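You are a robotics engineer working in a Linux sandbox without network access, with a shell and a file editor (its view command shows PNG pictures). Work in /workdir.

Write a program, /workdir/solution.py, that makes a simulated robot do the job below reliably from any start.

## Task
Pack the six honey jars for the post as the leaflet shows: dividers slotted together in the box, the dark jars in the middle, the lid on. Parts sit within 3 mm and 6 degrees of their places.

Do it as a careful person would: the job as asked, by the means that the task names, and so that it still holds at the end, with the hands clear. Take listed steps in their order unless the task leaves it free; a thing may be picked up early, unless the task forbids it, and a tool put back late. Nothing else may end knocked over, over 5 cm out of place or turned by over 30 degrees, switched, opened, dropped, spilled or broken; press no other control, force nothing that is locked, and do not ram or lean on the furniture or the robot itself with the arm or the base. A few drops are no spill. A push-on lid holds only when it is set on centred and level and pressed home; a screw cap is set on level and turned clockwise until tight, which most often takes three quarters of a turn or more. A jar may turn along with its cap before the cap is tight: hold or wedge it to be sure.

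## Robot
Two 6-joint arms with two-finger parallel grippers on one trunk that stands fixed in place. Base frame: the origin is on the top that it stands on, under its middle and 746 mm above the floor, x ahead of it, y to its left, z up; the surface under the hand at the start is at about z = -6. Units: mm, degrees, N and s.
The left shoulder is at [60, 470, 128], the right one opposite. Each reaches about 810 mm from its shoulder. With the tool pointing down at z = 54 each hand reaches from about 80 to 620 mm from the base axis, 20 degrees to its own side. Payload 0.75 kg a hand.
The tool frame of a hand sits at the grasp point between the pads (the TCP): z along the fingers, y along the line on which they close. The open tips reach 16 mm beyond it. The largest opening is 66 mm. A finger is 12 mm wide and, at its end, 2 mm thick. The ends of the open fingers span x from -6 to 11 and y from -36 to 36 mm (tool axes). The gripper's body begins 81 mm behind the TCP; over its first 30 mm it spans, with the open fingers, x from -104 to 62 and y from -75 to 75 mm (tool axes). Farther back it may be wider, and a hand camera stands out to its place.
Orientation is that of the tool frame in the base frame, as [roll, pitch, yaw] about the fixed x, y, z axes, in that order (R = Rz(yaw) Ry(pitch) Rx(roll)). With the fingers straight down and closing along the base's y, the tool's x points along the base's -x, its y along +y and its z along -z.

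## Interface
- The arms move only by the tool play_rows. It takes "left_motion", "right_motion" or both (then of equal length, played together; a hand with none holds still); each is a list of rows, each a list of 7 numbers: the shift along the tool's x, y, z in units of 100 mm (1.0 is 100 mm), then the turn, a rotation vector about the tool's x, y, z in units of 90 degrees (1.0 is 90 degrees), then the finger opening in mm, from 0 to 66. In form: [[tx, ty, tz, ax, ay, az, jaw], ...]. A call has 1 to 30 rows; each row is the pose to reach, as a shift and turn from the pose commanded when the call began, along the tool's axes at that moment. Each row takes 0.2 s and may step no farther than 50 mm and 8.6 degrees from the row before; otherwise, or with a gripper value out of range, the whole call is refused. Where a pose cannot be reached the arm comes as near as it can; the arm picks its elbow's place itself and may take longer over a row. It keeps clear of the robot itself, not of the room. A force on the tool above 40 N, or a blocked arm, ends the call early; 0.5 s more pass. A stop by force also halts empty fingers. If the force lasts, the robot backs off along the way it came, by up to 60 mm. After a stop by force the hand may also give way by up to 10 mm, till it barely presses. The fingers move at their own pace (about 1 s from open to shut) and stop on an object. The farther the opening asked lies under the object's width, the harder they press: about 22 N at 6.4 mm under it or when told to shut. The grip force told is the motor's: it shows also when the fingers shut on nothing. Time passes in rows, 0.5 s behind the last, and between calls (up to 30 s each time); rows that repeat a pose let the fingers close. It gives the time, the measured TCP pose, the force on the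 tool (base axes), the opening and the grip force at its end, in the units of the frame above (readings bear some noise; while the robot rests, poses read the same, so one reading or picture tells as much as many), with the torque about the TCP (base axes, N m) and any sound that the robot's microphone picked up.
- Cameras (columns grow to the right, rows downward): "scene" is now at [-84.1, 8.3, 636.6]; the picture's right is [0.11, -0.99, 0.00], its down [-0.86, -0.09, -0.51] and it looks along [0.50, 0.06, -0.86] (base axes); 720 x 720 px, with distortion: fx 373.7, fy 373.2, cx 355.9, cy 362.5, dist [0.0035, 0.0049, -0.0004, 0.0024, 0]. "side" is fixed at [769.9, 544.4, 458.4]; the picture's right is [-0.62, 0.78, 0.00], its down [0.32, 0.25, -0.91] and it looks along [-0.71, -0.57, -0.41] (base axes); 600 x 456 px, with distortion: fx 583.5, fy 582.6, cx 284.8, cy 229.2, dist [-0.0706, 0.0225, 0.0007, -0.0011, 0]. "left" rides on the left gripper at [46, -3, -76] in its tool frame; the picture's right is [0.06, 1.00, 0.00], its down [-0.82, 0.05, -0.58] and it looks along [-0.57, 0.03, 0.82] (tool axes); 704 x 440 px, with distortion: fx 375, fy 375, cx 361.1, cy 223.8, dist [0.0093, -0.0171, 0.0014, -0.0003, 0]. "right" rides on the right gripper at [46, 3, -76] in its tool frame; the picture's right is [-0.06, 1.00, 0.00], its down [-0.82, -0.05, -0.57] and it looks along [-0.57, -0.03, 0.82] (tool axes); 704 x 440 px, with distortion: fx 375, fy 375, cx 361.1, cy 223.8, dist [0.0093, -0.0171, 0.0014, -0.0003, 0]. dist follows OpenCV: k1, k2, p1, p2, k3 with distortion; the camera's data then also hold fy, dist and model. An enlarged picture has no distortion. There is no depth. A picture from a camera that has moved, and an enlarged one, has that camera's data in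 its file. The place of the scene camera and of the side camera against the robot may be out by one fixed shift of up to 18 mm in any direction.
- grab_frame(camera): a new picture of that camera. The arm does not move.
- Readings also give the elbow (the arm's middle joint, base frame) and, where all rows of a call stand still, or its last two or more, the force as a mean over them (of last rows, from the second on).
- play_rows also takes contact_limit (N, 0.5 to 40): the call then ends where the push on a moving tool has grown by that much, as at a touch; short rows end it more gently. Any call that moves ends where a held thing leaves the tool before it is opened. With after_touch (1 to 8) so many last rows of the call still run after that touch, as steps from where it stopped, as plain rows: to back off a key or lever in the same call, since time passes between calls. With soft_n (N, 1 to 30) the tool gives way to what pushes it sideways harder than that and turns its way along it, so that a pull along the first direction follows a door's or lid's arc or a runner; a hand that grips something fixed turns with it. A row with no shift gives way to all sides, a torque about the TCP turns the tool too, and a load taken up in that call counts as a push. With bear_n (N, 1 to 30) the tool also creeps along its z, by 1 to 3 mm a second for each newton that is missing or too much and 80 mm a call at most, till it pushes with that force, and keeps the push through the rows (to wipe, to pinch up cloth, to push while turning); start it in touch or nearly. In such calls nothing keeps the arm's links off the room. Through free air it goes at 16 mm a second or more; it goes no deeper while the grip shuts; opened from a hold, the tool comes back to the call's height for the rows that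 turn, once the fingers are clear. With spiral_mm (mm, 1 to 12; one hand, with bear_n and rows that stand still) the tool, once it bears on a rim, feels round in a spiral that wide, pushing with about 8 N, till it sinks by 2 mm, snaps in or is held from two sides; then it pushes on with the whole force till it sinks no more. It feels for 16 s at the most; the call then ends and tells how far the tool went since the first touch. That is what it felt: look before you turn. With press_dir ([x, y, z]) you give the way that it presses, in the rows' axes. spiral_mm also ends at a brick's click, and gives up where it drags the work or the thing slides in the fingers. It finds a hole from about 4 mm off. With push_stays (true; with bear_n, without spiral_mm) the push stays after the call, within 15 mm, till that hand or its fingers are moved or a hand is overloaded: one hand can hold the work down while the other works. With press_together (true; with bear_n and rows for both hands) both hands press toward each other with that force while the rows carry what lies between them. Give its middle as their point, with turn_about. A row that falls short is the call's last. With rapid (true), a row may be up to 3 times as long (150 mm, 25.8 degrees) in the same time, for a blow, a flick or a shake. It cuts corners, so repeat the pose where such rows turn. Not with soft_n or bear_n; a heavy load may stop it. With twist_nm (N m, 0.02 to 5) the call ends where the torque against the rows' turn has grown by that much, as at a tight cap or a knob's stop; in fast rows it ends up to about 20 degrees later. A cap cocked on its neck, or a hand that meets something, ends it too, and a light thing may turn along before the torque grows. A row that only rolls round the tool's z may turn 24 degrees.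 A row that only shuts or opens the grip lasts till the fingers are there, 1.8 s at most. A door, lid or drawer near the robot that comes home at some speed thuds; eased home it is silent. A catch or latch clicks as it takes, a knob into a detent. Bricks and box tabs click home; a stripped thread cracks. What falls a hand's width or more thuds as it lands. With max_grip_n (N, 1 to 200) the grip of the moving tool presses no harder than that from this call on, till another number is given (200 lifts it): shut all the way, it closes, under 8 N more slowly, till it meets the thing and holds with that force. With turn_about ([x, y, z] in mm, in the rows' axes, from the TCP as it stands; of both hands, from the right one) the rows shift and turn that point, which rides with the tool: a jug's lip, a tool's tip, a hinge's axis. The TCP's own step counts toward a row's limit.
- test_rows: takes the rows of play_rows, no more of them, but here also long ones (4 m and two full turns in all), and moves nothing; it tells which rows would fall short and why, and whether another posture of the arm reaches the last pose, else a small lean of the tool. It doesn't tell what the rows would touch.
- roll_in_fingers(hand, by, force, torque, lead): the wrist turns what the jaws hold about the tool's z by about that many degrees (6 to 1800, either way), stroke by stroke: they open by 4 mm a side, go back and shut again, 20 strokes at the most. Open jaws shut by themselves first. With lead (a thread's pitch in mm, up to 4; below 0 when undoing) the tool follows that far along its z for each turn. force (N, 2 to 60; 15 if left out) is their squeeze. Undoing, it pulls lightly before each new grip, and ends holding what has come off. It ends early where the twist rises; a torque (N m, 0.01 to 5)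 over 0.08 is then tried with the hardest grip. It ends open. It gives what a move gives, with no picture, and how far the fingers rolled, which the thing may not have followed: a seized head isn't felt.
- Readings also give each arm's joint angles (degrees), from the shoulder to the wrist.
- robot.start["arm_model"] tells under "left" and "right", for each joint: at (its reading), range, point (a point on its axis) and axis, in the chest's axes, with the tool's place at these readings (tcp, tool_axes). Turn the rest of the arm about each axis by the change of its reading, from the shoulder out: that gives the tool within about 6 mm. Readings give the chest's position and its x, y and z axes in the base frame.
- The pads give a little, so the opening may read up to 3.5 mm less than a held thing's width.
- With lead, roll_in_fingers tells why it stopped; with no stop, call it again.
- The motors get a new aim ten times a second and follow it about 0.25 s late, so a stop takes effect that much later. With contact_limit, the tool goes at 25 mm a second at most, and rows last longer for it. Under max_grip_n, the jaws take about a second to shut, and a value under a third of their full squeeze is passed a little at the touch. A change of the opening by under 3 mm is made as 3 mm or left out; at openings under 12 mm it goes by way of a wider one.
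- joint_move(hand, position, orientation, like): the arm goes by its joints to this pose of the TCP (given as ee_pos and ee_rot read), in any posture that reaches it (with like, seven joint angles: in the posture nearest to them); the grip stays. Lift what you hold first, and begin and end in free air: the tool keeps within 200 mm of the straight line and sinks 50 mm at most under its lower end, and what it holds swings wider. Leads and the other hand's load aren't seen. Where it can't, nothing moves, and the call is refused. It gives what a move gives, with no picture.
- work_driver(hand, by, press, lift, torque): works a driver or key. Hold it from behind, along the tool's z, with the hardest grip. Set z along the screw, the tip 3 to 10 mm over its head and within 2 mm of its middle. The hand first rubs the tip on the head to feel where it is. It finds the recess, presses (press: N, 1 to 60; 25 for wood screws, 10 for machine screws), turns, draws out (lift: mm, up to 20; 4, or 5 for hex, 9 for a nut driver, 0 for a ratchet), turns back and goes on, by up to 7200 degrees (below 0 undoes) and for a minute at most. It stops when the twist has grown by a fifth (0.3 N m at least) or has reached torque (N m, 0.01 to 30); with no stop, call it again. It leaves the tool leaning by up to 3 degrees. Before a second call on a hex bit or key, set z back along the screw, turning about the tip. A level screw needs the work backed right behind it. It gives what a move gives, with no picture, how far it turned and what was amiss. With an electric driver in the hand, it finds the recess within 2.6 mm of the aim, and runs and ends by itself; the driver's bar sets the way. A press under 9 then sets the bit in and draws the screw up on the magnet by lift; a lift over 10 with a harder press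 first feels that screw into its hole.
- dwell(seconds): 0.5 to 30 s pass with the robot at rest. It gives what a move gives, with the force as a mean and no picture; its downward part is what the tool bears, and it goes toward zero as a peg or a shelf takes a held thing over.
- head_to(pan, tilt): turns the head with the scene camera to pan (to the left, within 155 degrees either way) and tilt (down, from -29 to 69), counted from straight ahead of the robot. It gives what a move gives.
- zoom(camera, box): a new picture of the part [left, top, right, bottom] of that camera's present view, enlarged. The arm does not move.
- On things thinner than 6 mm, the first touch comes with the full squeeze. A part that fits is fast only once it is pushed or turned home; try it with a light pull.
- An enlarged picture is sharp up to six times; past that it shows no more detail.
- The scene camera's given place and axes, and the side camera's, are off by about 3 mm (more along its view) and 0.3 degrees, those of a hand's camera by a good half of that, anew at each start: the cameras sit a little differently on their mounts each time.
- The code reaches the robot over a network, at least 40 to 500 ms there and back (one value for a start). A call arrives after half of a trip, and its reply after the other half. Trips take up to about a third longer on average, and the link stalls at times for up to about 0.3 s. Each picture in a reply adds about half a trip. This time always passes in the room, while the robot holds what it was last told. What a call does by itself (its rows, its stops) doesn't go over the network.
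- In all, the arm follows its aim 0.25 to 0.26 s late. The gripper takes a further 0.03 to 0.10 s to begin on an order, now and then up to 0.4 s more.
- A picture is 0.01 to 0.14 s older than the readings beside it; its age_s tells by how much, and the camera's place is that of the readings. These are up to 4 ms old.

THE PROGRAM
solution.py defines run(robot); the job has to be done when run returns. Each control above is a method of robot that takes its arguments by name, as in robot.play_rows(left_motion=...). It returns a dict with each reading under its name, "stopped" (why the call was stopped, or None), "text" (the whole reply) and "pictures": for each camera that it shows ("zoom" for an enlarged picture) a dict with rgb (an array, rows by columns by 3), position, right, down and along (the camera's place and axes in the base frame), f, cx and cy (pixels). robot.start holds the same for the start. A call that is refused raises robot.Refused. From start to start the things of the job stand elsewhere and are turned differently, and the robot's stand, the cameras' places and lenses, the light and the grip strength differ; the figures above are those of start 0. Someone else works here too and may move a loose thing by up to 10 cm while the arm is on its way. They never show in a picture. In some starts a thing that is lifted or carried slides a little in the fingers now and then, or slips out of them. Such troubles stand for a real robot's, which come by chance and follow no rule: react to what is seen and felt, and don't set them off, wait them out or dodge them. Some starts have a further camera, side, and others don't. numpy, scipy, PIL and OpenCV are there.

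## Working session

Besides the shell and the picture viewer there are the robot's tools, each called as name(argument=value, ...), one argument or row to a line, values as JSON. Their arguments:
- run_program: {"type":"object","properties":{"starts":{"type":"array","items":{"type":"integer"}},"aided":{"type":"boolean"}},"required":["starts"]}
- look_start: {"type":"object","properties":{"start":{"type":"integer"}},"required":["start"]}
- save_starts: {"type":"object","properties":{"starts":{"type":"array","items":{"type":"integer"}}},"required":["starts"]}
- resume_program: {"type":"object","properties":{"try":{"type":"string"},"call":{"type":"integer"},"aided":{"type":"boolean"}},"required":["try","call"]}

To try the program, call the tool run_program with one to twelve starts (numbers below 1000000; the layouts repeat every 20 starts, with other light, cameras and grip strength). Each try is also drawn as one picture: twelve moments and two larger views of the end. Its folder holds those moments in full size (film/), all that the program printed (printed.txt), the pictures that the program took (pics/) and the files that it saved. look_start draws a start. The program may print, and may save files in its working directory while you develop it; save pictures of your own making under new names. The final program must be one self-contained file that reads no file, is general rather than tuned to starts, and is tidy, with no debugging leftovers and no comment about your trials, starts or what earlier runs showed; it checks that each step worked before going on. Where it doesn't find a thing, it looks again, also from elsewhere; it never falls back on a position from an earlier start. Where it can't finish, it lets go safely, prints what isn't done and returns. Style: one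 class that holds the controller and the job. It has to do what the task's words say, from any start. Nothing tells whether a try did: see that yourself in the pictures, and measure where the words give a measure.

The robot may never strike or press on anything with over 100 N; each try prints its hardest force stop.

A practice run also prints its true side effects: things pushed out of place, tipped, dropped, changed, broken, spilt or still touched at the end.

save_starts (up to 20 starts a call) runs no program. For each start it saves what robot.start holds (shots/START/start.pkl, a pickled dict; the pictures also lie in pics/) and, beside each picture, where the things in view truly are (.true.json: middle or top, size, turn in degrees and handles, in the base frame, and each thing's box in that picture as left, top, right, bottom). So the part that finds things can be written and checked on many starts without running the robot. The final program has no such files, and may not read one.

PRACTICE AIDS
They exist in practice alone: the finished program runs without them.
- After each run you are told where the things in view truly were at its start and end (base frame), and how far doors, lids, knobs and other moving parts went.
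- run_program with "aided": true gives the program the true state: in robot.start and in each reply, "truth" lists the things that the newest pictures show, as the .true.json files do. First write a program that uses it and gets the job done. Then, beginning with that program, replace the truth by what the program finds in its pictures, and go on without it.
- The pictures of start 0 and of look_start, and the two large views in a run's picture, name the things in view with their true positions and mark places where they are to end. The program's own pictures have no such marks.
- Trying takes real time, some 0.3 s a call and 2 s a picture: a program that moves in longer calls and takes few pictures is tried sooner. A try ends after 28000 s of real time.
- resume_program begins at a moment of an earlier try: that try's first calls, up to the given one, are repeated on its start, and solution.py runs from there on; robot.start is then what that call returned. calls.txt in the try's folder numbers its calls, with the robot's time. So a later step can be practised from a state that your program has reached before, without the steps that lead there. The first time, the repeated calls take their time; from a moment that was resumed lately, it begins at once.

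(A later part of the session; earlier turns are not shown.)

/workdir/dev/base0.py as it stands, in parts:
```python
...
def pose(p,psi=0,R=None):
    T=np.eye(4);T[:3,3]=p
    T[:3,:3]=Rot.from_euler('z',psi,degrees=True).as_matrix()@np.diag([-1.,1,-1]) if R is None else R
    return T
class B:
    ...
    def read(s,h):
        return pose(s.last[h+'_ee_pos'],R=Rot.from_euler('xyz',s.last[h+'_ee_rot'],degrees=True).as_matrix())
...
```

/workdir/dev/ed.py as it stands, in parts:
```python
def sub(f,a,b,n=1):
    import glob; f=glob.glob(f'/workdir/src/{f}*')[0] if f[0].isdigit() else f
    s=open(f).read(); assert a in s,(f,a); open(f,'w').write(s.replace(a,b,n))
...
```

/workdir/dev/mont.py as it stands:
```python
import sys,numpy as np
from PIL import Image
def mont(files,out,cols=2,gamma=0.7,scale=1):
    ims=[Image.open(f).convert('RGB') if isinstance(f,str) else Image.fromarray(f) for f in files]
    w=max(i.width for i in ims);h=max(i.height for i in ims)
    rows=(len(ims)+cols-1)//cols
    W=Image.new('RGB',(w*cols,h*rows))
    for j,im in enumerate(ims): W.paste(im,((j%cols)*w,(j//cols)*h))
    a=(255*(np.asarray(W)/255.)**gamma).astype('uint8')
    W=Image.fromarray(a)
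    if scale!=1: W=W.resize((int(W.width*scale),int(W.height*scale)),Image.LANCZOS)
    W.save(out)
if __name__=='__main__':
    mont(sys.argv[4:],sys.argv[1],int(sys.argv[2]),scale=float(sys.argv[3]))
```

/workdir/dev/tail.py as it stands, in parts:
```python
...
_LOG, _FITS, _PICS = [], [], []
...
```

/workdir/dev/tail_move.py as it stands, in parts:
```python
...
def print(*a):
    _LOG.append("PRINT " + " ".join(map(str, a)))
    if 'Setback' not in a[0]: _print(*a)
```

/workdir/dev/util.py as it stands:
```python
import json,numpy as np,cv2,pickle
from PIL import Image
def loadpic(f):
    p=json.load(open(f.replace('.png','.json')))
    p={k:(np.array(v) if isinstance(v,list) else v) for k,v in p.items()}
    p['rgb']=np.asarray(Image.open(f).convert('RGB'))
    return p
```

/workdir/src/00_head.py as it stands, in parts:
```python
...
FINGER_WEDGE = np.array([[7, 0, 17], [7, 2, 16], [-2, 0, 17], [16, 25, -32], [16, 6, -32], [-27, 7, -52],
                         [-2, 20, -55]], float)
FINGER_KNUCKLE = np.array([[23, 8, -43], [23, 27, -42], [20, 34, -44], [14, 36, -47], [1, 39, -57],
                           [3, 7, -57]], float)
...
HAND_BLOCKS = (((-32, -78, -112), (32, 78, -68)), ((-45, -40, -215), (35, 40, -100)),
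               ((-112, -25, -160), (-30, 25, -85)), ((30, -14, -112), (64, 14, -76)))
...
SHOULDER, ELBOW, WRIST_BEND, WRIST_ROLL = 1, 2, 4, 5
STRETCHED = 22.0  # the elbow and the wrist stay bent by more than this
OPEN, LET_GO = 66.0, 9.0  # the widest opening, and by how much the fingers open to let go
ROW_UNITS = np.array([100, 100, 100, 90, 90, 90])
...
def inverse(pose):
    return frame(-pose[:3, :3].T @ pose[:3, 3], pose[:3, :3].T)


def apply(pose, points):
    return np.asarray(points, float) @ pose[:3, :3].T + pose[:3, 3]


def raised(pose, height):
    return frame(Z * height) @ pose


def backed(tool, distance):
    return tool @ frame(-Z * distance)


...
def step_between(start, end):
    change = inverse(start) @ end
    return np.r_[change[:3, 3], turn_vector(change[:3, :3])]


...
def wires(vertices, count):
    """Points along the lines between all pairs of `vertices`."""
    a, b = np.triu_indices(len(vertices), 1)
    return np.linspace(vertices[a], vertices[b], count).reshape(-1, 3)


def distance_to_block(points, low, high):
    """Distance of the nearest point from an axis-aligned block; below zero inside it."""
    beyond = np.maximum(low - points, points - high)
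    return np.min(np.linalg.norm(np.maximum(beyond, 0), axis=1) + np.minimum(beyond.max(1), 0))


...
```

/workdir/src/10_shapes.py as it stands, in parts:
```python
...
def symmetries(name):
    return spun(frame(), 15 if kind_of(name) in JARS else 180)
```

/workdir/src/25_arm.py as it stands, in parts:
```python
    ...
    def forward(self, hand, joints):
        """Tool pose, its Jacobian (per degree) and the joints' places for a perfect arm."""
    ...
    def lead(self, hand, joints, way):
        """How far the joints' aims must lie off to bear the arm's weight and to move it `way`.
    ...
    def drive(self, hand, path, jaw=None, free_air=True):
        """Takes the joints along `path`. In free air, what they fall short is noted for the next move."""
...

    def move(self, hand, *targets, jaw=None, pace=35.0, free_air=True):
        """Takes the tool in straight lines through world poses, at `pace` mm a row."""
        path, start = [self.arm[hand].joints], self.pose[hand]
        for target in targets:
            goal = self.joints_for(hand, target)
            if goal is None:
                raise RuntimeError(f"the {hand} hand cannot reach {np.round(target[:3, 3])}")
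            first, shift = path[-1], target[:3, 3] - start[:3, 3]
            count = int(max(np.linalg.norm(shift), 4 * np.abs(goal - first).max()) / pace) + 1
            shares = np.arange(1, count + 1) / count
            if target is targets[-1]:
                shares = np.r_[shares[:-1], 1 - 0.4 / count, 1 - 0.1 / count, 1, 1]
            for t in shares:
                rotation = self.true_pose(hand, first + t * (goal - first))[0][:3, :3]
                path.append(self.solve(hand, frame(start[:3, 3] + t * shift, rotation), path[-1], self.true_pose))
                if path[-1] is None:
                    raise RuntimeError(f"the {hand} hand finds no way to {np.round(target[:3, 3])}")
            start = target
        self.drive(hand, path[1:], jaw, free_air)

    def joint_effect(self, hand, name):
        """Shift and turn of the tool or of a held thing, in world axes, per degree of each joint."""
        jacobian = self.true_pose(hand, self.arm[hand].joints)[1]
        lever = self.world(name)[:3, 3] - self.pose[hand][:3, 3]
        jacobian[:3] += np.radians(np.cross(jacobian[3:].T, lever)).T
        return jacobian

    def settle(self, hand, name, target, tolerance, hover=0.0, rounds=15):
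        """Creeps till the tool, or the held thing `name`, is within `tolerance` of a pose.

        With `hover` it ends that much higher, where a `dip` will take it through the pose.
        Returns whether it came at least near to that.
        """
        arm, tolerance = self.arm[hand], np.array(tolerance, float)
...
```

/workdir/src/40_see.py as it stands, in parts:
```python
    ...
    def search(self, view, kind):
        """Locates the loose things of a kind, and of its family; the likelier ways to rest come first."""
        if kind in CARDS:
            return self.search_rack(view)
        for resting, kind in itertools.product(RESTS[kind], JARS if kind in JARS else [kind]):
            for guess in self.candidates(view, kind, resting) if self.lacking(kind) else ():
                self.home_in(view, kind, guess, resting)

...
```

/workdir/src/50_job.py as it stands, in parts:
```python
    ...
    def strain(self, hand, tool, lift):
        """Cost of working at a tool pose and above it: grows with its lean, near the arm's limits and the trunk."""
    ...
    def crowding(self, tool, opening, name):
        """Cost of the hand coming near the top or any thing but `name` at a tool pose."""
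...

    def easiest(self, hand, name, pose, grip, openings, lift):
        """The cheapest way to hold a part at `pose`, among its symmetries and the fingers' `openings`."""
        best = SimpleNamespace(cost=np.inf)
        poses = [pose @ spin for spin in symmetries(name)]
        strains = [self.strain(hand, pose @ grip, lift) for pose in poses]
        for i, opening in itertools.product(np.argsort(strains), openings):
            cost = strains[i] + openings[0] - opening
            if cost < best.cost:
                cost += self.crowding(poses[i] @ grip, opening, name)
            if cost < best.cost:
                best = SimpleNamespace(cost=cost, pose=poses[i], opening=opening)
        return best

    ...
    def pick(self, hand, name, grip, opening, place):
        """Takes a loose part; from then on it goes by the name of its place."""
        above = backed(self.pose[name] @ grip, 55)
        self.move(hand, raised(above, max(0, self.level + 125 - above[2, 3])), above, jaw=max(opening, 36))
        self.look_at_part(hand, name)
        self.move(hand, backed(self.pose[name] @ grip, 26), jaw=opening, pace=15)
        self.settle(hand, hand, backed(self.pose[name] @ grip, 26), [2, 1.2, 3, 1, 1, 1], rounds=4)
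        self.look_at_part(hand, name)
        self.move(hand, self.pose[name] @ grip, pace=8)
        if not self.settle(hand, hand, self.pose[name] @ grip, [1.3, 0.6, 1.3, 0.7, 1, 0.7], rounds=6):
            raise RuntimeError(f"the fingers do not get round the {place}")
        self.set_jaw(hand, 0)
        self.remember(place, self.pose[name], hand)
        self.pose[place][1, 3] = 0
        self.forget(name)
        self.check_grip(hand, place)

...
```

```bash
cd /workdir; cat dev/build.sh; cat dev/tail_test.py; python3 - <<'E'
import pickle
T=pickle.load(open('runs/025_start261/tests.pkl','rb'))
print(len(T))
for t in T[:4]:
    print(t[0],t[1][:3,3],t[3],{k:v for k,v in t[4].items()})
import collections,re
c=collections.Counter(re.sub(r'[-\d.]+','#',t[4]['text']) for t in T)
for k,v in c.most_common(12): print(v,k)
E
```

```text
#!/bin/bash
# build.sh dev|final
cd /workdir
if [ "$1" = final ]; then cat src/*.py | grep -v '# DEV$' > solution.py; elif [ "$1" = dev ]; then cat src/*.py dev/tail.py > solution.py; else cat src/*.py dev/tail.py dev/tail_$1.py > solution.py; fi
python3 -c "import ast;ast.parse(open('solution.py').read())"


def run(robot):
    P = HoneyPacker(_R(robot)); P.clear_hands(); out = []; shown = 0
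    rng = np.random.default_rng(1); t0 = time.time()
    while len(out) < 700 and time.time() - t0 < 500:
        hand = HANDS[len(out) % 2]
        a, r = np.radians(rng.uniform(-100, 100)), rng.uniform(60, 170)
        lean = rng.uniform(-55, 55); opening = float(rng.choice([20, 47, 66]))
        tool = fingers_down([r * np.cos(a), r * np.sin(a), rng.uniform(20, 90)], rng.uniform(-180, 180)) @ frame(rotation=turn(Y * lean))
        j = P.joints_for(hand, tool); above = backed(tool, 55); ja = P.joints_for(hand, above)
        if j is None or ja is None: continue
        trunk = apply(inverse(tool), np.arange(20, 400, 20)[:, None] * Z)
        if min(distance_to_block(trunk, *np.array(part)) for part in HAND_BLOCKS) < 5: continue
        rows = [[*(step_between(P.arm[hand].aim, p) / ROW_UNITS).tolist(), opening] for p in (raised(above, 60), above, tool)]
        try:
            rep = robot.test_rows(**{f"{hand}_motion": rows})
        except robot.Refused as e:
            rep = {'text': 'REFUSED ' + str(e)}
        out.append((hand, tool, j, opening, {k: v for k, v in rep.items() if k != 'pictures'}))
    pickle.dump(out, open('tests.pkl', 'wb')); _print(len(out), time.time() - t0)
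700
left [164.410926     6.78831228  41.82820164] 66.0 {'stopped': None, 'text': 'every row is in reach', 'every row is in reach': ''}
right [167.65683665  -8.67445493  57.88587989] 20.0 {'stopped': None, 'text': 'every row is in reach', 'every row is in reach': ''}
left [ 72.47651616 104.81246133  57.00124843] 47.0 {'stopped': None, 'text': 'every row is in reach', 'every row is in reach': ''}
right [  71.06409018 -109.24687239   30.53673813] 66.0 {'stopped': None, 'text': 'every row is in reach', 'every row is in reach': ''}
485 every row is in reach
24 left hand would fall short: row #, #, # (row #: joint # at its end (# is at the shoulder); short by # mm and # degrees; another posture of the arm reaches the last pose)
23 left hand would fall short: row # (row #: the arm would meet the robot's body; short by # mm and # degrees; no clear posture reaches the last pose from here; it does with the tool turned by [#, #, #] degrees about the base axes)
23 left hand would fall short: row # (row #: the arm would meet the robot's body; short by # mm and # degrees; no clear posture reaches the last pose from here)
20 right hand would fall short: row #, #, # (row #: joint # at its end (# is at the shoulder); short by # mm and # degrees; another posture of the arm reaches the last pose)
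16 right hand would fall short: row # (row #: the arm would meet the robot's body; short by # mm and # degrees; no clear posture reaches the last pose from here)
16 right hand would fall short: row #, #, # (row #: the arm would meet the robot's body; short by # mm and # degrees; no clear posture reaches the last pose from here; it does with the tool turned by [#, #, #] degrees about the base axes)
13 right hand would fall short: row # (row #: the arm would meet the robot's body; short by # mm and # degrees; no clear posture reaches the last pose from here; it does with the tool turned by [#, #, #] degrees about the base axes)
11 left hand would fall short: row #, #, # (row #: the arm would meet the robot's body; short by # mm and # degrees; no clear posture reaches the last pose from here; it does with the tool turned by [#, #, #] degrees about the base axes)
6 right hand would fall short: row #, #, # (row #: the arm would meet the robot's body; short by # mm and # degrees; another posture of the arm reaches the last pose)
6 right hand would fall short: row #, #, # (row #: the arm would meet the robot's body; short by # mm and # degrees; no clear posture reaches the last pose from here)
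6 right hand would fall short: row # (row #: the arm is stretched; short by # mm and # degrees; another posture of the arm reaches the last pose)
```

```bash
cd /workdir; head -20 dev/dbg.py; cat > dev/t40.py <<'E'
import pickle,re,glob
exec(''.join(open(f).read() for f in sorted(glob.glob('src/*.py'))))
T=pickle.load(open('runs/025_start261/tests.pkl','rb'))
rows=[]
for hand,tool,j,op,rep in T:
    t=rep['text']
    if t.startswith('every'): lab=0; short=0
    elif "robot's body" in t and re.search(r'short: row 3 \(',t): lab=1; short=float(re.search(r'short by ([\d.]+)',t).group(1))
    else: continue
    trunk = apply(inverse(tool), np.arange(20, 400, 20)[:, None] * Z)
    room=min(distance_to_block(trunk, *np.array(part)) for part in HAND_BLOCKS)
    finger = np.vstack([wires(FINGER_WEDGE, 16), FINGER_KNUCKLE]) + Y * op / 2
    pts=apply(tool,np.vstack([finger,finger*[1,-1,1]]))
    r=np.linalg.norm(pts[:,:2],axis=1)
    rows.append((lab,short,room,r.min(),pts[r.argmin(),2],np.linalg.norm(tool[:2,3]),tool[2,3],op,tool[0,3],tool[1,3]))
R=np.array(rows)
np.set_printoptions(suppress=True,precision=0,linewidth=150)
print(len(R),R[:,0].sum())
print(R[(R[:,0]==1)&(R[:,2]>45)])
print('ok near')
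print(R[(R[:,0]==0)&(R[:,3]<62)])
E
python3 dev/t40.py
```

```text
import sys,glob,pickle,numpy as np,cv2
sys.path.insert(0,'/workdir/dev')
from util import *
from mont import mont
np.set_printoptions(precision=2,suppress=True,linewidth=200)
exec(compile(''.join(open(f).read() for f in sorted(glob.glob('/workdir/src/*.py'))),'sol','exec'))
def overlay(P,view,names,k=1,crop=None):
    im=np.clip(view.image*110,0,255).astype(np.uint8)
    im=cv2.resize(im,None,fx=k,fy=k,interpolation=cv2.INTER_CUBIC)
    cl=cv2.resize(view.clear.astype(np.uint8),im.shape[1::-1],interpolation=cv2.INTER_NEAREST)
    im[cl==0,2]=np.minimum(im[cl==0,2].astype(int)+25,255)
    for n in names:
        m=P.measure(view,n,{n:0},np.zeros((6,6)))
        if not m: continue
        for px,nr,pl,w in zip(m.pixel,m.normal,m.place,m.weight):
            hit=np.any((w>.25)&(abs(pl)<1.3))
            t=np.array([nr[1],-nr[0]])*2.5
            f=lambda p:tuple(int(x) for x in np.round(((p+.5)*k-.5)*16))
            cv2.line(im,f(px-t),f(px+t),(0,255,255) if hit else (255,0,0),1,cv2.LINE_AA,4)
    if crop is not None: im=im[int(crop[1]*k):int(crop[3]*k),int(crop[0]*k):int(crop[2]*k)]
561 76.0
[[  1.  10.  66.  37.  74.  68.  74.  47.  44. -52.]
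 [  1.   5.  63.  66.  56.  82.  65.  20.  44.  69.]
 [  1.  27.  69.  48.  28.  78.  32.  47.   6.  77.]
 [  1.  43.  48.  48.  69.  70.  21.  20.   5.  70.]
 [  1.  23.  65.  32.  52.  63.  48.  47.   8.  62.]
 [  1.   9.  60.  61.  25.  88.  32.  47.   6.  88.]
 [  1.  19.  46.  26.  68.  67.  61.  66.   0. -67.]
 [  1.   8.  45.  47.  50.  74.  61.  47.  22.  70.]
 [  1.  47.  51.  31.  39.  64.  29.  47.  63.  -9.]]
ok near
[[   0.    0.   52.   58.   99.  106.   52.   66.   97.  -45.]
 [   0.    0.   44.   52.  122.  116.   74.   66.   33. -111.]
 [   0.    0.   35.   58.   76.  126.   40.   47.   19. -124.]
 [   0.    0.    9.   40.  114.  103.   81.   66.   29.  -98.]
 [   0.    0.   38.   47.   61.  130.   25.   66.    4. -130.]
 [   0.    0.   26.   58.   82.  102.   34.   20.   91.   45.]
 [   0.    0.   16.   54.   66.  104.   32.   47.  103.   15.]
 [   0.    0.   31.   57.   36.   65.   49.   47.   18.   63.]
 [   0.    0.   12.   49.   78.  116.   47.   47.   91.  -72.]
 [   0.    0.   43.   59.  127.  121.   70.   47.   36. -116.]
 [   0.    0.   17.   47.  111.   95.   58.   20.   69.   65.]
 [   0.    0.   18.   53.   94.  100.   46.   20.   54.   84.]
 [   0.    0.    7.   59.  100.   75.   58.   66.   54.   52.]
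 [   0.    0.   33.   61.   83.   97.   43.   20.   23.   94.]
 [   0.    0.   23.   59.   73.  110.   27.   66.   41.  102.]
 [   0.    0.    9.   17.  131.   88.   74.   66.   82.   32.]
 [   0.    0.   46.   60.  114.  114.   73.   66.   59.  -97.]
 [   0.    0.   16.   55.   96.  106.   55.   47.  105.   15.]
 [   0.    0.   36.   44.  108.  114.   55.   66.  101.  -54.]
 [   0.    0.   32.   35.  123.   83.   78.   66.  -11.  -82.]
 [   0.    0.   20.   50.  102.  104.   45.   47.   94.  -45.]
 [   0.    0.   34.   47.   71.  100.   30.   66.   88.  -47.]
 [   0.    0.   17.   50.  127.   84.   73.   47.   42.   73.]
 [   0.    0.   52.   60.   61.   87.   67.   47.   -4.   87.]
 [   0.    0.   52.   58.   90.  134.   42.   66.  115.  -69.]
 [   0.    0.   50.   62.   99.  135.   44.   66.   58.  122.]
 [   0.    0.   72.   59.   14.   73.   23.   20.   71.   19.]
 [   0.    0.   19.   31.  130.   97.   78.   66.   50.  -83.]
 [   0.    0.   53.   60.  111.   90.   64.   47.   79.   43.]
 [   0.    0.   27.   40.  116.  107.   59.   66.  102.   32.]
 [   0.    0.   16.   27.  109.   93.   61.   66.   93.   -0.]
 [   0.    0.   49.   61.  128.   99.   84.   66.   77.   61.]
 [   0.    0.   19.   47.   98.  108.   43.   47.   -4. -108.]
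 [   0.    0.   54.   60.   79.  132.   23.   66.   70. -112.]
 [   0.    0.   18.   32.  146.   74.   90.   66.   69.   25.]
 [   0.    0.   19.   31.  124.   97.   69.   66.   64.   73.]
 [   0.    0.   42.   51.  113.  126.   59.   66.   82.  -95.]
 [   0.    0.   42.   62.   78.  120.   23.   47.   30. -116.]
 [   0.    0.   81.   62.   42.   76.   50.   20.   -7.   76.]
 [   0.    0.   32.   40.  106.  110.   50.   66.  104.   36.]
 [   0.    0.   70.   61.   20.   79.   28.   20.   65.  -45.]
 [   0.    0.   25.   55.  105.  121.   55.   47.  115.   40.]
 [   0.    0.   33.   49.   80.  117.   48.   47.    6. -116.]
 [   0.    0.   26.   43.   75.   85.   70.   66.   62.  -58.]
 [   0.    0.   44.   51.  112.   95.   64.   47.   35.   88.]
 [   0.    0.   31.   48.   75.  126.   48.   66.   88.   90.]
 [   0.    0.   47.   61.   75.   92.   74.   47.   18.   90.]
 [   0.    0.   46.   57.  100.  104.   52.   47.   10. -103.]
 [   0.    0.   19.   48.   92.  109.   56.   66.   44. -100.]
 [   0.    0.    6.   32.  125.   90.   68.   66.   60.   68.]
 [   0.    0.   40.   61.   89.  116.   48.   47.   49. -105.]
 [   0.    0.   41.   50.  127.  119.   72.   66.    4. -119.]
 [   0.    0.   35.   55.  105.   83.   47.   66.   68.  -47.]
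 [   0.    0.   35.   50.  133.   77.   75.   47.   59.  -49.]
 [   0.    0.   33.   49.  107.  102.   59.   47.  -11. -101.]
 [   0.    0.    8.   56.  121.   91.   85.   20.   86.  -29.]
 [   0.    0.   55.   54.   65.   72.   75.   20.   19.   69.]
 [   0.    0.   51.   53.  105.   95.   59.   47.   59.  -75.]
 [   0.    0.   47.   53.   96.  110.   48.   66.   44.  101.]
 [   0.    0.   22.   34.   94.  101.   38.   66.   59.  -82.]
 [   0.    0.   21.   58.   40.   67.   53.   47.   -8.  -67.]
 [   0.    0.   27.   44.  123.  105.   69.   66.   81.  -67.]
 [   0.    0.   13.   61.  109.   98.   53.   20.   98.    3.]
 [   0.    0.   24.   58.  119.  131.   88.   66.   98.   87.]
 [   0.    0.   35.   59.  129.  112.   79.   47.  110.  -20.]
 [   0.    0.   36.   49.   70.  127.   36.   66.  122.  -35.]
 [   0.    0.   24.   58.  104.   91.   49.   47.   59.  -68.]
 [   0.    0.   29.   51.  117.  111.   61.   47.   80.  -77.]
 [   0.    0.   23.   41.  138.  101.   90.   47.   16.  -99.]
 [   0.    0.   21.   43.  105.  101.   60.   47.   98.   25.]
 [   0.    0.   31.   57.   71.  119.   29.   47.    6. -119.]
 [   0.    0.   14.   54.   95.   94.   58.   20.   76.  -55.]
 [   0.    0.   16.   56.   85.   83.   30.   20.   80.  -22.]
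 [   0.    0.   23.   56.   69.   73.   22.   47.   42.   59.]
 [   0.    0.   38.   51.   66.  108.   31.   66.   23.  105.]
 [   0.    0.   48.   57.   88.  128.   46.   66.  118.   50.]
 [   0.    0.   37.   48.  112.   95.   70.   47.   30.   91.]
 [   0.    0.   29.   46.   93.  123.   60.   47.  102.   69.]
 [   0.    0.    6.   53.  112.   82.   73.   66.   82.    7.]
 [   0.    0.   53.   59.  121.  138.   86.   66.  -11.  137.]
 [   0.    0.   45.   54.   83.  104.   41.   66.   99.   31.]
 [   0.    0.   11.   54.  115.   95.   71.   20.   87.   39.]
 [   0.    0.   23.   48.  117.   87.   64.   66.   77.  -40.]
 [   0.    0.   27.   59.   79.  125.   43.   66.  102.  -73.]
 [   0.    0.   17.   45.  106.   79.   66.   20.   70.   35.]
 [   0.    0.   32.   43.   99.   97.   66.   66.  -10.  -97.]
 [   0.    0.   83.   44.   75.   62.   80.   47.   60.  -16.]
 [   0.    0.   23.   52.   96.   73.   50.   66.   43.   60.]
 [   0.    0.   35.   52.  127.  114.   74.   47.   92.  -68.]
 [   0.    0.   37.   55.   75.  107.   41.   47.   96.   49.]]
```

```bash
cd /workdir; ls runs/024_start261 runs/024_start261/film; grep -n "plan\|Setback" runs/024_start261/log.txt | cut -c1-260 | tail -22; cat src/10_shapes.py | sed -n 150,256p
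```

```text
runs/024_start261:
calls.txt
film
film.png
fits.pkl
log.txt
pics
printed.txt
solution.py

runs/024_start261/film:
00_0s.png
01_45s.png
02_77s.png
03_124s.png
04_197s.png
05_265s.png
06_366s.png
07_446s.png
08_509s.png
09_580s.png
10_650s.png
11_721s.png
376:[160 224] plan dark jar 2 0.24 0.15 0.09 right True 58.40 0.00 [ 1.5 0. 68. ] [ 62.6 -1.7 123.77 3.64 58.61 7.39] [62.69 34.71 70.18 3.79 76. -1.79]
436:[193 268] plan light jar 1 0.44 0.12 0.32 right True 58.40 0.00 [ 1.5 0. 68. ] [ 36.81 -5.07 128.34 4.22 57.24 -3.69] [ 70.11 27.1 83.38 3.69 70.46 -24.27]
512:[235 320] plan light jar 2 5.19 4.85 0.34 right True 58.40 0.00 [ 1.5 0. 68. ] [ 45.42 -16.63 139.72 3.65 57.25 5.32] [ 68.45 37.29 65.79 3.66 77.89 -25.96]
524:PRINT Setback: stopped in row 5 (right hand): the held thing left the tool; the commanded pose is now the measured one
559:[253 345] plan light jar 2 0.46 0.12 0.33 right True 58.40 0.00 [ 1.5 0. 68. ] [ 40.64 14.18 102.76 3.9 63.58 0.4 ] [ 68.49 37.56 65.24 3.58 78.38 -25.84]
632:[291 395] plan light jar 3 0.46 0.16 0.30 right True 58.40 0.00 [ 1.5 0. 68. ] [ 49. 3.61 117.77 3.71 59.06 -6.16] [ 57.48 23.4 89.2 3.6 68.18 -21.77]
642:PRINT Setback: stopped in row 11 (right hand): the held thing left the tool; the commanded pose is now the measured one
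705:[308 422] plan light jar 3 5.17 4.88 0.30 right True 58.40 0.00 [ 1.5 0. 68. ] [ 45.62 -16.86 139.76 3.62 57.69 5.53] [ 57.44 23.39 89.23 3.63 68.15 -21.83]
812:[343 471] plan light jar 4 131.64 21.93 4.71 right False 66.00 115.00 [ 6.62 0. 25.26] [81.79 43.95 65.61 14.9 94. 27.25] [ 67.6 3.26 133.71 31.91 56.87 54.3 ]
842:PRINT Setback: the fingers do not get round the light jar 4
878:[367 508] plan light jar 4 131.38 73.78 7.60 right False 58.40 45.00 [ 6.72 0. 64.6 ] [103. 14.75 128.35 -80.66 31.72 124.18] [ 81.92 22.83 104.93 10.04 98.3 10.13]
909:PRINT Setback: the fingers do not get round the light jar 4
945:[391 544] plan light jar 4 131.83 22.12 4.71 right False 66.00 115.00 [ 6.62 0. 25.26] [81.83 43.85 65.73 14.84 93.88 27.22] [ 67.59 3.2 133.75 31.88 56.91 54.35]
975:PRINT Setback: the fingers do not get round the light jar 4
1010:[415 580] plan light jar 4 132.01 22.30 4.71 right False 66.00 115.00 [ 6.62 0. 25.26] [81.88 43.53 66.07 14.79 93.57 27.41] [ 67.59 3.19 133.77 31.88 56.91 54.37]
1040:PRINT Setback: the fingers do not get round the light jar 4
1076:[439 616] plan light jar 4 131.94 22.23 4.71 right False 66.00 115.00 [ 6.62 0. 25.26] [81.89 43.57 65.96 14.81 93.75 27.42] [ 67.59 3.2 133.78 31.87 56.92 54.37]
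1106:PRINT Setback: the fingers do not get round the light jar 4
1141:[463 651] plan light jar 4 131.93 22.22 4.71 right False 66.00 115.00 [ 6.62 0. 25.26] [81.88 43.63 65.95 14.81 93.76 27.39] [ 67.59 3.19 133.79 31.86 56.92 54.37]
1171:PRINT Setback: the fingers do not get round the light jar 4
1207:[487 686] plan light jar 4 131.79 22.08 4.71 right False 66.00 115.00 [ 6.62 0. 25.26] [81.85 43.69 65.94 14.83 93.76 27.41] [ 67.58 3.19 133.79 31.86 56.93 54.38]
1237:PRINT Setback: the fingers do not get round the light jar 4


def fingers_shape(opening, eye):
    """The outline of both fingers as the hand's own camera, at `eye`, sees it."""
    rows = []
    for mirror in (np.array([1, 1, 1]), np.array([1, -1, 1])):
        for start, end, out in FINGER_OUTLINE:
            start, end = (start + Y * opening / 2) * mirror, (end + Y * opening / 2) * mirror
            across = unit(np.cross(eye - start, end - start))
            towards = unit(np.cross(end - start, across))
            across = across * np.sign(across @ (out * mirror))
            rows += edge(start, end, unit(across + towards), unit(across - towards), None, DARKER / 2, spacing=3)
    return shape(rows)


SHAPES = {
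    "box": box_shape(),
    "board": board_shape(),
    "long": card_shape(LONG_L, (-PITCH / 2, PITCH / 2), slots_up=True),
    "short": card_shape(SHORT_L, (0.0,), slots_up=False),
    "dark": jar_shape("black", "brown", DARKER),
    "light": jar_shape("gold", "amber", WARMER),
    "lid": lid_shape(),
}
CARDS, JARS = ("long", "short"), ("light", "dark")
TITLES = {"box": "box", "long": "long divider", "short": "short divider", "dark": "dark jar", "light": "light jar",
          "lid": "lid"}


def spun(pose, step, span=360):
    return [upright(0 * X, yaw) @ pose for yaw in range(0, span, step)]


def rest(poses, doubt, least, steady=True):
    """A way in which a part may rest on the top: in which `poses` to look for it, how far off
    such a guess may be, and which share of its edges must show. Unless `steady`, it may also
    lean on or lie on top of other things."""
    return SimpleNamespace(poses=np.array(poses), doubt=np.array(doubt, float), least=least, steady=steady)


def jar_tipped(angle, height):
    return frame(Z * height, turn(-Y * angle)) @ frame(-Z * JAR_H / 2)


ON_BOARD, ON_SIDE = frame(Z * BOARD_T), jar_tipped(90, JAR_R)
JAR_RESTS = (rest([ON_BOARD], [4, 4, 4, 0.2, 0.2, 0], 0.72),
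             rest([jar_tipped(0, 37), *spun(jar_tipped(25, 42), 60), *spun(jar_tipped(55, 40), 40),
                   *spun(jar_tipped(90, 27), 24)], [4, 4, 4, 15, 15, 0], 0.72, steady=False))
RESTS = {
    "box": (rest(spun(frame(), 10, 180), [7, 7, 9, 0.3, 0.3, 5], 0.5),),
    "board": (rest(spun(frame(), 6, 180), [8, 8, 1, 0.2, 0.2, 4], 0.45),),
    "dark": JAR_RESTS,
    "light": JAR_RESTS,
    "lid": (rest(spun(ON_BOARD, 10, 180), [7, 7, 7, 1, 1, 5], 0.8),
            rest(spun(ON_BOARD, 10, 180), [7, 7, 7, 12, 10, 8], 0.65, steady=False)),
}

# Where each part belongs, in the box's frame and in the leaflet's order.
PLACES = {
    "long divider": upright([0, 0, FLOOR]),
    "short divider 1": upright([-PITCH / 2, 0, FLOOR], 90),
    "short divider 2": upright([PITCH / 2, 0, FLOOR], 90),
    "dark jar 1": upright([0, PITCH / 2, FLOOR]),
    "dark jar 2": upright([0, -PITCH / 2, FLOOR]),
    "light jar 1": upright([PITCH, PITCH / 2, FLOOR]),
    "light jar 2": upright([PITCH, -PITCH / 2, FLOOR]),
    "light jar 3": upright([-PITCH, PITCH / 2, FLOOR]),
    "light jar 4": upright([-PITCH, -PITCH / 2, FLOOR]),
    "lid on top": upright([0, 0, FLOOR + JAR_H + WALL - LID_H]),
}


def grips(size, height, leans, offsets=(0,), cost=0):
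    """Ways to hold a part where it is `size` wide: tool poses in its frame."""
    return [SimpleNamespace(pose=fingers_down([x, 0, height]) @ frame(rotation=turn(Y * lean)) @ frame(-PAD),
                            size=size, cost=cost + abs(x) / 4 + (x > 0)) for lean in leans for x in offsets]


# How each kind is handled: its grips, how much wider the fingers may approach, the openings that show
# it is held, the height over its seat at which it is clear of all that is in the box by then, how well
# it has to be lined up to go in, its play there, and how far off its height may seem once it is seated.
LEANS = (0, -10, 10, -20, 20, -30, 30)
CARD_HANDLING = dict(gaps=(11,), widths=(0.6, 6), clearance=52, tolerance=(0.7, 0.25, 2.0, 0.8, 0.6, 0.2),
                     play=(0.5, 0.5, 0.1, 0.5, 0.05, 0.3), seated=2.5)
JAR_HANDLING = SimpleNamespace(grips=grips(2 * CAP_R, JAR_H - 6, (0, -10, -20, -30)), gaps=(20, 9), widths=(33, 49),
                               clearance=80, tolerance=(0.6, 0.6, 2.0, 0.8, 0.8, 4.0),
                               play=(0.7, 0.7, 0.2, 0.1, 0.1, 0), seated=6)
HANDLING = {
    "long": SimpleNamespace(grips=grips(CARD_T, CARD_H - 9, LEANS), **CARD_HANDLING),
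    "short": SimpleNamespace(grips=grips(CARD_T, CARD_H - 9, LEANS, (-18, 18, -26, 26)), **CARD_HANDLING),
    "dark": JAR_HANDLING,
    "light": JAR_HANDLING,
    "lid": SimpleNamespace(grips=grips(FIN_T, FIN_TOP - 12, LEANS), gaps=(18,), widths=(1.5, 9), clearance=60,
                           tolerance=(0.6, 0.6, 2.0, 0.6, 0.6, 0.4), play=(1, 1, 0.5, 0.2, 0.2, 1), seated=2.5),
}
SIDE_GRIPS = (grips(2 * CAP_R, JAR_H - 6, (65, 55, 45, 90, -45, -55, -70))
              + grips(2 * JAR_R, 30, (90, 55, 115, -65, -90, -115), cost=10))  # for a jar that has fallen over


def kind_of(name):
    return name.split()[0]


def symmetries(name):
    return spun(frame(), 15 if kind_of(name) in JARS else 180)
```

View /workdir/runs/024_start261/film/08_509s.png

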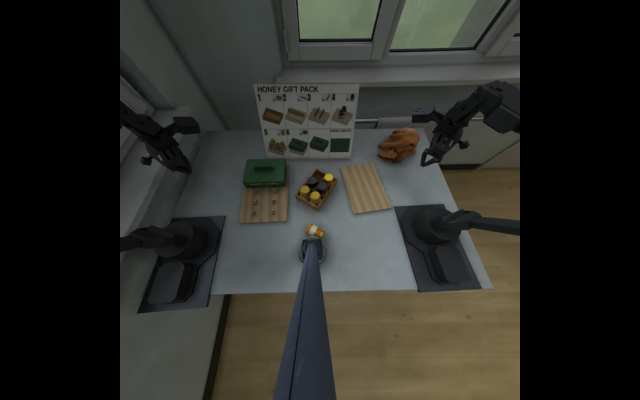

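```bash
cd /workdir; sed -n 812,842p runs/024_start261/log.txt | cut -c1-240; ls runs/024_start261/pics | tail -30
```

```text
[343 471] plan light jar 4 131.64 21.93 4.71 right False 66.00 115.00 [ 6.62 0. 25.26] [81.79 43.95 65.61 14.9 94. 27.25] [ 67.6 3.26 133.71 31.91 56.87 54.3 ]
[345 485] joints [-1. 1. 1. -1. -1. -1.] [ 0.2 0.08 0.27 -0.09 -0.01 -0.08] [-0.05 -0.05 -0.05 -0. 0.05 0.06] 51.06
[346 485] fit#317 r:bo=1.00/9 r:lilo0=0.84/48 right[-0.2 0.4 -0.3 0. -0. -0.1] light loose 0[-1.4 -0.7 -0.3 -0.2 -0.6 -0. ]
[347 488] joints [ 1. -1. 1. -1. -1. -1.] [0.41 0.73 0.14 0.51 0.06 0.14] [ 0. -0.03 0.02 -0.02 0.04 0.03] 60.49
[347 488] settle [ 1.05 3.8 7.26 0.07 1.06 -0.17]
[348] !! None {'right hand out of reach, approached as far as the arm can': "row 1 (row 1: the arm would meet the robot's body; short by 12.0 mm and 2.0 degrees)"}
[348 488] joints [1. 1. 0. 1. 1. 1.] [ 0.42 0.83 -0.07 0.53 0.19 0.15] [0.1 0.07 0.05 0.08 0.05 0.07] 60.56
[348 488] settle [ 0.91 4.05 7.09 0.01 1.04 -0.17]
[349 490] joints [1. 1. 0. 1. 0. 1.] [ 0.43 0.76 0.02 0.48 -0.02 0.14] [0.2 0.17 0.05 0.17 0.1 0.1 ] 60.55
[349 490] settle [ 0.9 4.05 7.07 0.03 1.01 -0.18]
[350 491] joints [1. 1. 0. 1. 0. 1.] [0.43 0.77 0. 0.49 0. 0.14] [0.29 0.26 0.05 0.27 0.09 0.13] 60.55
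[350 491] settle [ 0.9 4.05 7.07 0.03 1.01 -0.18]
[351 492] joints [1. 1. 0. 1. 0. 1.] [0.43 0.77 0. 0.49 0. 0.14] [0.37 0.35 0.05 0.35 0.09 0.16] 60.55
[351 492] settle [ 0.9 4.05 7.07 0.03 1.01 -0.18]
[352 492] fit#318 r:bo=1.00/3 r:lilo0=0.81/46 right[-0.1 0.1 -0. -0. -0. -0. ] light loose 0[-0.5 -0. 0.2 0.1 0.1 0. ]
[353] !! None {'right hand out of reach, approached as far as the arm can': "row 3 (row 3: the arm would meet the robot's body; short by 17.0 mm and 1.0 degrees)"}
[353 494] joints [ 1. 1. 1. 1. -1. -1.] [ 0.88 1.1 3.42 0.87 -2.96 -0.24] [0.45 0.43 0.04 0.43 0.09 0.18] 62.98
[353 494] settle [ 0.85 5.61 27.87 0.13 1.75 -0.36]
[354 495] joints [ 1. 1. 1. 1. -1. -1.] [ 0.9 1.28 3.07 0.85 -2.45 -0.21] [ 0.5 0.5 0.14 0.5 -0.02 0.11] 63.16
[354 495] settle [ 0.69 5.78 27.57 0.16 1.76 -0.41]
[355 496] joints [ 1. 1. 1. 1. -1. -1.] [ 0.91 1.27 3.07 0.85 -2.48 -0.21] [ 0.5 0.5 0.23 0.5 -0.12 0.06] 63.18
[355 496] settle [ 0.62 5.84 27.54 0.16 1.75 -0.41]
[356 497] joints [ 1. 1. 1. 1. -1. -1.] [ 0.9 1.27 3.08 0.86 -2.49 -0.26] [ 0.5 0.5 0.32 0.5 -0.21 0. ] 63.18
[356 497] settle [ 0.62 5.83 27.54 0.15 1.75 -0.46]
[357 498] joints [ 1. 1. 1. 1. -1. -1.] [ 0.9 1.27 3.08 0.86 -2.49 -0.26] [ 0.5 0.5 0.41 0.5 -0.3 -0.06] 63.18
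[357 498] settle [ 0.62 5.83 27.54 0.15 1.75 -0.46]
[358 500] joints [ 1. 1. 1. 1. -1. -1.] [ 0.91 1.28 3.07 0.84 -2.48 -0.3 ] [ 0.5 0.5 0.49 0.5 -0.39 -0.12] 63.18
[358 500] settle [ 0.63 5.83 27.54 0.17 1.74 -0.51]
[359 501] joints [ 1. 1. 1. 1. -1. -1.] [ 0.91 1.27 3.07 0.84 -2.48 -0.3 ] [ 0.5 0.5 0.5 0.5 -0.47 -0.19] 63.18
[359 501] settle [ 0.63 5.83 27.54 0.17 1.74 -0.51]
PRINT Setback: the fingers do not get round the light jar 4
483_zoom.json
483_zoom.png
486_right.json
486_right.png
492_right.json
492_right.png
505_scene.json
505_scene.png
506_zoom.json
506_zoom.png
507_zoom.json
507_zoom.png
508_zoom.json
508_zoom.png
511_right.json
511_right.png
517_right.json
517_right.png
530_scene.json
530_scene.png
531_zoom.json
531_zoom.png
532_zoom.json
532_zoom.png
533_zoom.json
533_zoom.png
536_right.json
536_right.png
542_right.json
542_right.png
```

```bash
cd /workdir; cat src/*.py > dev/old/v16.py; grep -l "out of reach" runs/*/log.txt; grep -h "out of reach" runs/0[12]*/log.txt | cut -c1-220 | head -30; cat dev/ed.py; cat dev/tail.py; cat dev/t10.py
```

```text
runs/024_start261/log.txt
[348] !! None {'right hand out of reach, approached as far as the arm can': "row 1 (row 1: the arm would meet the robot's body; short by 12.0 mm and 2.0 degrees)"}
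[353] !! None {'right hand out of reach, approached as far as the arm can': "row 3 (row 3: the arm would meet the robot's body; short by 17.0 mm and 1.0 degrees)"}
[371] !! None {'right hand out of reach, approached as far as the arm can': "row 3 (row 3: the arm would meet the robot's body; short by 9.0 mm and 0.0 degrees)"}
[377] !! None {'right hand out of reach, approached as far as the arm can': "row 3 (row 3: the arm would meet the robot's body; short by 4.0 mm and 0.0 degrees)"}
[396] !! None {'right hand out of reach, approached as far as the arm can': "row 1 (row 1: the arm would meet the robot's body; short by 13.0 mm and 2.0 degrees)"}
[401] !! None {'right hand out of reach, approached as far as the arm can': "row 4 (row 4: the arm would meet the robot's body; short by 21.0 mm and 2.0 degrees)"}
[420] !! None {'right hand out of reach, approached as far as the arm can': "row 1 (row 1: the arm would meet the robot's body; short by 13.0 mm and 2.0 degrees)"}
[425] !! None {'right hand out of reach, approached as far as the arm can': "row 2 (row 2: the arm would meet the robot's body; short by 7.0 mm and 1.0 degrees)"}
[444] !! None {'right hand out of reach, approached as far as the arm can': "row 1 (row 1: the arm would meet the robot's body; short by 13.0 mm and 2.0 degrees)"}
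[449] !! None {'right hand out of reach, approached as far as the arm can': "row 2 (row 2: the arm would meet the robot's body; short by 8.0 mm and 1.0 degrees)"}
[468] !! None {'right hand out of reach, approached as far as the arm can': "row 1 (row 1: the arm would meet the robot's body; short by 13.0 mm and 2.0 degrees)"}
[473] !! None {'right hand out of reach, approached as far as the arm can': "row 3 (row 3: the arm would meet the robot's body; short by 16.0 mm and 1.0 degrees)"}
[492] !! None {'right hand out of reach, approached as far as the arm can': "row 1 (row 1: the arm would meet the robot's body; short by 13.0 mm and 2.0 degrees)"}
[497] !! None {'right hand out of reach, approached as far as the arm can': "row 2 (row 2: the arm would meet the robot's body; short by 7.0 mm and 0.0 degrees)"}
def sub(f,a,b,n=1):
    import glob; f=glob.glob(f'/workdir/src/{f}*')[0] if f[0].isdigit() else f
    s=open(f).read(); assert a in s,(f,a); open(f,'w').write(s.replace(a,b,n))
def between(f,a,b,new):
    import glob; f=glob.glob(f'/workdir/src/{f}*')[0] if f[0].isdigit() else f
    s=open(f).read(); i=s.index(a); j=s.index(b,i) if b else len(s); open(f,'w').write(s[:i]+new+s[j:])


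# ---- development logging
import pickle, traceback, time
np.set_printoptions(precision=2, suppress=True, linewidth=200)
_LOG, _FITS, _PICS = [], [], []
def _log(self, *a):
    _LOG.append(f"[{getattr(self.robot,'n',0)} {self.reading['time_s']:.0f}] " + " ".join(" ".join((f"{x:.2f}" if isinstance(x, float) else str(x)).split()) for x in a))
HoneyPacker.log = _log
_fit, _view = HoneyPacker.fit, HoneyPacker.view_of
def _view2(self, picture, hand=None, near=False):
    v = _view(self, picture, hand, near); v.n = getattr(self.robot,'n',0); v.white = self.white[hand or 'scene']; return v
def _fit2(self, sightings, free, tries=24):
    before = dict(self.pose)
    q = _fit(self, sightings, free, tries)
    _FITS.append(dict(before=before, after=dict(self.pose), holder=dict(self.holder), free=free, tries=tries,
        views=[({**{k: x for k, x in vars(v).items() if k not in ('image', 'traits', 'clear')}, 'clear': cv2.imencode('.png', v.clear.astype(np.uint8))[1]}, list(n)) for v, n in sightings]))
    self.log(f"fit#{len(_FITS)-1}", " ".join(f"{k[0][0]}:{''.join(w[:2] for w in k[1].split())}={v[0]:.2f}/{v[1]}" for k, v in q.items() if v[1] or (k[1] in free and self.holder.get(k[1]) != 'box')),
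             *(f"{n}{step_between(before[n], self.pose[n]).round(1)}" for n in free if self.holder.get(n) != 'box' or len(free) == 1))
    return q
HoneyPacker.fit, HoneyPacker.view_of = _fit2, _view2
class _R:
    def __init__(s, r):
        s.r, s.n, s.start, s.Refused, s.truth = r, 0, r.start, r.Refused, {}
    def __getattr__(s, k):
        def f(**a):
            s.n += 1
            out = getattr(s.r, k)(**a)
            extra = {x: y for x, y in out.items() if x not in s.start and 'allow' not in x and 'mean' not in x and x not in ('truth','pictures')} if k == 'play_rows' else None
            if out.get('stopped') or extra: _LOG.append(f"[{s.n}] !! {out.get('stopped')} {extra}")
            for t in out.get('truth') or []:
                key = (t['name'], *t['centre'], t.get('yaw'), t.get('tilt'))
                if key not in s.truth and 'shirt' not in key[0] and k != 'play_rows':
                    s.truth[key] = 1; _LOG.append(f"[{s.n}] truth {key}")
            return out
        return f
_print = print
def print(*a):
    _LOG.append("PRINT " + " ".join(map(str, a))); _print(*a)
def run(robot):
    t0 = time.time(); c0 = time.process_time()
    try:
        HoneyPacker(_R(robot)).run()
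    except Exception:
        _LOG.append(traceback.format_exc()); _print(traceback.format_exc()[-200:])
    _print(f"real {time.time()-t0:.0f} cpu {time.process_time()-c0:.0f}")
    open('log.txt', 'w').write("\n".join(_LOG) + "\n"); pickle.dump(_FITS, open('fits.pkl', 'wb'))
exec(open('/workdir/dev/drops.py').read())
import time,json
K={'honey gift box':'box','long card divider':'long','short card divider':'short','green box lid':'lid','light honey jar':'light','dark honey jar':'dark'}
def truth(s):
    T={}
    for f in glob.glob(f'/workdir/shots/{s}/pics/*.true.json'):
        j=json.load(open(f));j=j if isinstance(j,list) else j['things']
        for t in j: T[(t['name'],*t['centre'])]=t
    return list(T.values())
def setup(s):
    st=pickle.load(open(f'/workdir/shots/{s}/start.pkl','rb'))
    R=FakeRobot(st,dict(pics=[st['pictures']['scene']]));P=HoneyPacker(R);R.P=P
    P.overview=P.view_of(st['pictures']['scene']);R.views=[P.overview]
    for i,t in enumerate(truth(s)):
        k=K.get(t['name'])
        if k and t.get('tilt',0)<10: P.remember(k if k=='box' else P.new_name(k),upright(np.array(t['centre'])-Z*{'box':20,'long':18,'short':18,'lid':38.5}.get(k,33),t['yaw']))
    P.level=P.pose['box'][2,3]
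    if s==6: P.remember('dark loose 1',upright([309,-338,P.level],-90)@ON_SIDE)
    P.map_ground()
    return P
def show(P,pl,p):
    a,b=(P.joints_for(p.hand,x.pose@p.grip) for x in (p.take,p.put))
    return f"{pl[:2]}:{p.hand[0]} l{np.degrees(np.arctan2(-p.grip[2,0],-p.grip[2,2])):.0f} e{b[2]:.0f} b{min(a[4],b[4]):.0f} c{p.take.cost:.0f}/{p.put.cost:.0f}"+('' if p.direct else f" tilt{tilt_of(p.put.pose):.0f} h{apply(p.grip,PAD)[2]:.0f} o{p.take.opening:.0f} lean{180-tilt_of(p.take.pose@p.grip):.0f} {p.put.pose[:3,3].round()} {a.round()} {b.round()}")
if __name__=='__main__':
  for s in map(int,sys.argv[1:]):
    P=setup(s);o=[];t0=time.time()
    for pl in PLACES:
        n=[x for x in P.shape if kind_of(x)==kind_of(pl) and 'loose' in x]
        if not n: continue
        try: o.append(show(P,pl,P.plan(n[0],pl)))
        except RuntimeError as x: o.append(str(x))
        P.forget(n[0]);P.remember(pl,P.pose['box']@PLACES[pl],'box')
    print(s,'|'.join(o),f'{time.time()-t0:.0f}s')
```

```bash
cd /workdir; python3 - <<'E'
exec(open('dev/ed.py').read())
sub('25','''    def move(self, hand, *targets, jaw=None, pace=35.0, free_air=True):
        """Takes the tool in straight lines through world poses, at `pace` mm a row."""
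        path''','''    def path_through(self, hand, targets, pace):
        """Joint angles that take the tool in straight lines through world poses, at `pace` mm a row."""
        path''')
sub('25','''            start = target
        self.drive(hand, path[1:], jaw, free_air)
''','''            start = target
        return path[1:]

    def move(self, hand, *targets, jaw=None, pace=35.0, free_air=True):
        self.drive(hand, self.path_through(hand, targets, pace), jaw, free_air)

    def barred(self, hand, targets, jaw):
        """Whether the robot would stop short on its way through world poses."""
        try:
            aims = [self.forward(hand, joints + self.lead(hand, joints, 0))[0]
                    for joints in self.path_through(hand, targets, 100)]
            rows = [[*(step_between(self.arm[hand].aim, aim) / ROW_UNITS).tolist(), float(jaw)] for aim in aims]
            return "fall short" in self.robot.test_rows(**{f"{hand}_motion": rows})["text"]
        except (RuntimeError, self.robot.Refused):
            return True
''')
sub('50','''    def easiest(self, hand, name, pose, grip, openings, lift):
        """The cheapest way to hold a part at `pose`, among its symmetries and the fingers' `openings`."""
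        best = SimpleNamespace(cost=np.inf)
        poses = [pose @ spin for spin in symmetries(name)]
        strains = [self.strain(hand, pose @ grip, lift) for pose in poses]
        for i, opening in itertools.product(np.argsort(strains), openings):
            cost = strains[i] + openings[0] - opening
            if cost < best.cost:
                cost += self.crowding(poses[i] @ grip, opening, name)
            if cost < best.cost:
                best''','''    def approach(self, tool):
        """The poses by which an empty hand comes to a tool pose."""
        above = backed(tool, 55)
        return raised(above, max(0, self.level + 125 - above[2, 3])), above

    def easiest(self, hand, name, pose, grip, openings, lift):
        """The cheapest way to hold a part at `pose`, among its symmetries and the fingers' `openings`."""
        best = SimpleNamespace(cost=np.inf)
        poses = [pose @ spin for spin in symmetries(name)]
        strains = [self.strain(hand, pose @ grip, lift) for pose in poses]
        for i, opening in itertools.product(np.argsort(strains), openings):
            tool, cost = poses[i] @ grip, strains[i] + openings[0] - opening
            if cost < best.cost:
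                cost += self.crowding(tool, opening, name)
            if cost < best.cost and np.linalg.norm(tool[:2, 3]) < BY_TRUNK:
                cost += np.inf if self.barred(hand, [*self.approach(tool), backed(tool, -2)], opening) else 0
            if cost < best.cost:
                best''')
sub('50','''        above = backed(self.pose[name] @ grip, 55)
        self.move(hand, raised(above, max(0, self.level + 125 - above[2, 3])), above, jaw=max(opening, 36))
''','''        self.move(hand, *self.approach(self.pose[name] @ grip), jaw=max(opening, 36))
''')
sub('00','''STRETCHED = 22.0''','''BY_TRUNK = 100.0  # this near to its trunk the robot may keep a hand back
STRETCHED = 22.0''')
sub('dev/tail.py','''            if out.get('stopped') or extra:''','''            if k == 'test_rows': _LOG.append(f"[{s.n}] test {list(a)} {len(list(a.values())[0])} {out['text'][:150]}")
            if out.get('stopped') or extra:''')
E
dev/build.sh dev
python3 - <<'E'
import glob,json,numpy as np
r=[]
for f in glob.glob('/workdir/shots/*/pics/*scene.true.json'):
    j=json.load(open(f));j=j if isinstance(j,list) else j['things']
    for t in j:
        if t['name']=='honey gift box':
            a=np.radians(t['yaw']);R=np.array([[np.cos(a),-np.sin(a)],[np.sin(a),np.cos(a)]])
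            r.append((min(np.linalg.norm(t['centre'][:2]+R@[x,y]) for x in(-52,0,52) for y in(-26,26)).round(),f.split('/')[3],'cell'))
        elif 'jar' in t['name'] or 'divider' in t['name']: r.append((np.linalg.norm(t['centre'][:2]).round(),f.split('/')[3],t['name']))
print(sorted(r)[:15])
E
sed -n 335,346p runs/024_start261/calls.txt | cut -c1-120
```

```text
[(np.float64(106.0), '228', 'cell'), (np.float64(107.0), '109', 'cell'), (np.float64(107.0), '209', 'cell'), (np.float64(107.0), '229', 'cell'), (np.float64(107.0), '249', 'cell'), (np.float64(107.0), '269', 'cell'), (np.float64(107.0), '289', 'cell'), (np.float64(107.0), '9', 'cell'), (np.float64(113.0), '15', 'cell'), (np.float64(113.0), '255', 'cell'), (np.float64(113.0), '275', 'cell'), (np.float64(113.0), '295', 'cell'), (np.float64(124.0), '16', 'cell'), (np.float64(124.0), '216', 'cell'), (np.float64(124.0), '236', 'cell')]
335 462.2 s play_rows
336 464.0 s play_rows
337 466.0 s play_rows
338 467.8 s play_rows
339 470.7 s play_rows
340 471.0 s grab_frame
341 472.6 s zoom
342 473.0 s zoom
343 473.8 s zoom
344 484.1 s play_rows
345 485.0 s play_rows
346 485.3 s grab_frame
```

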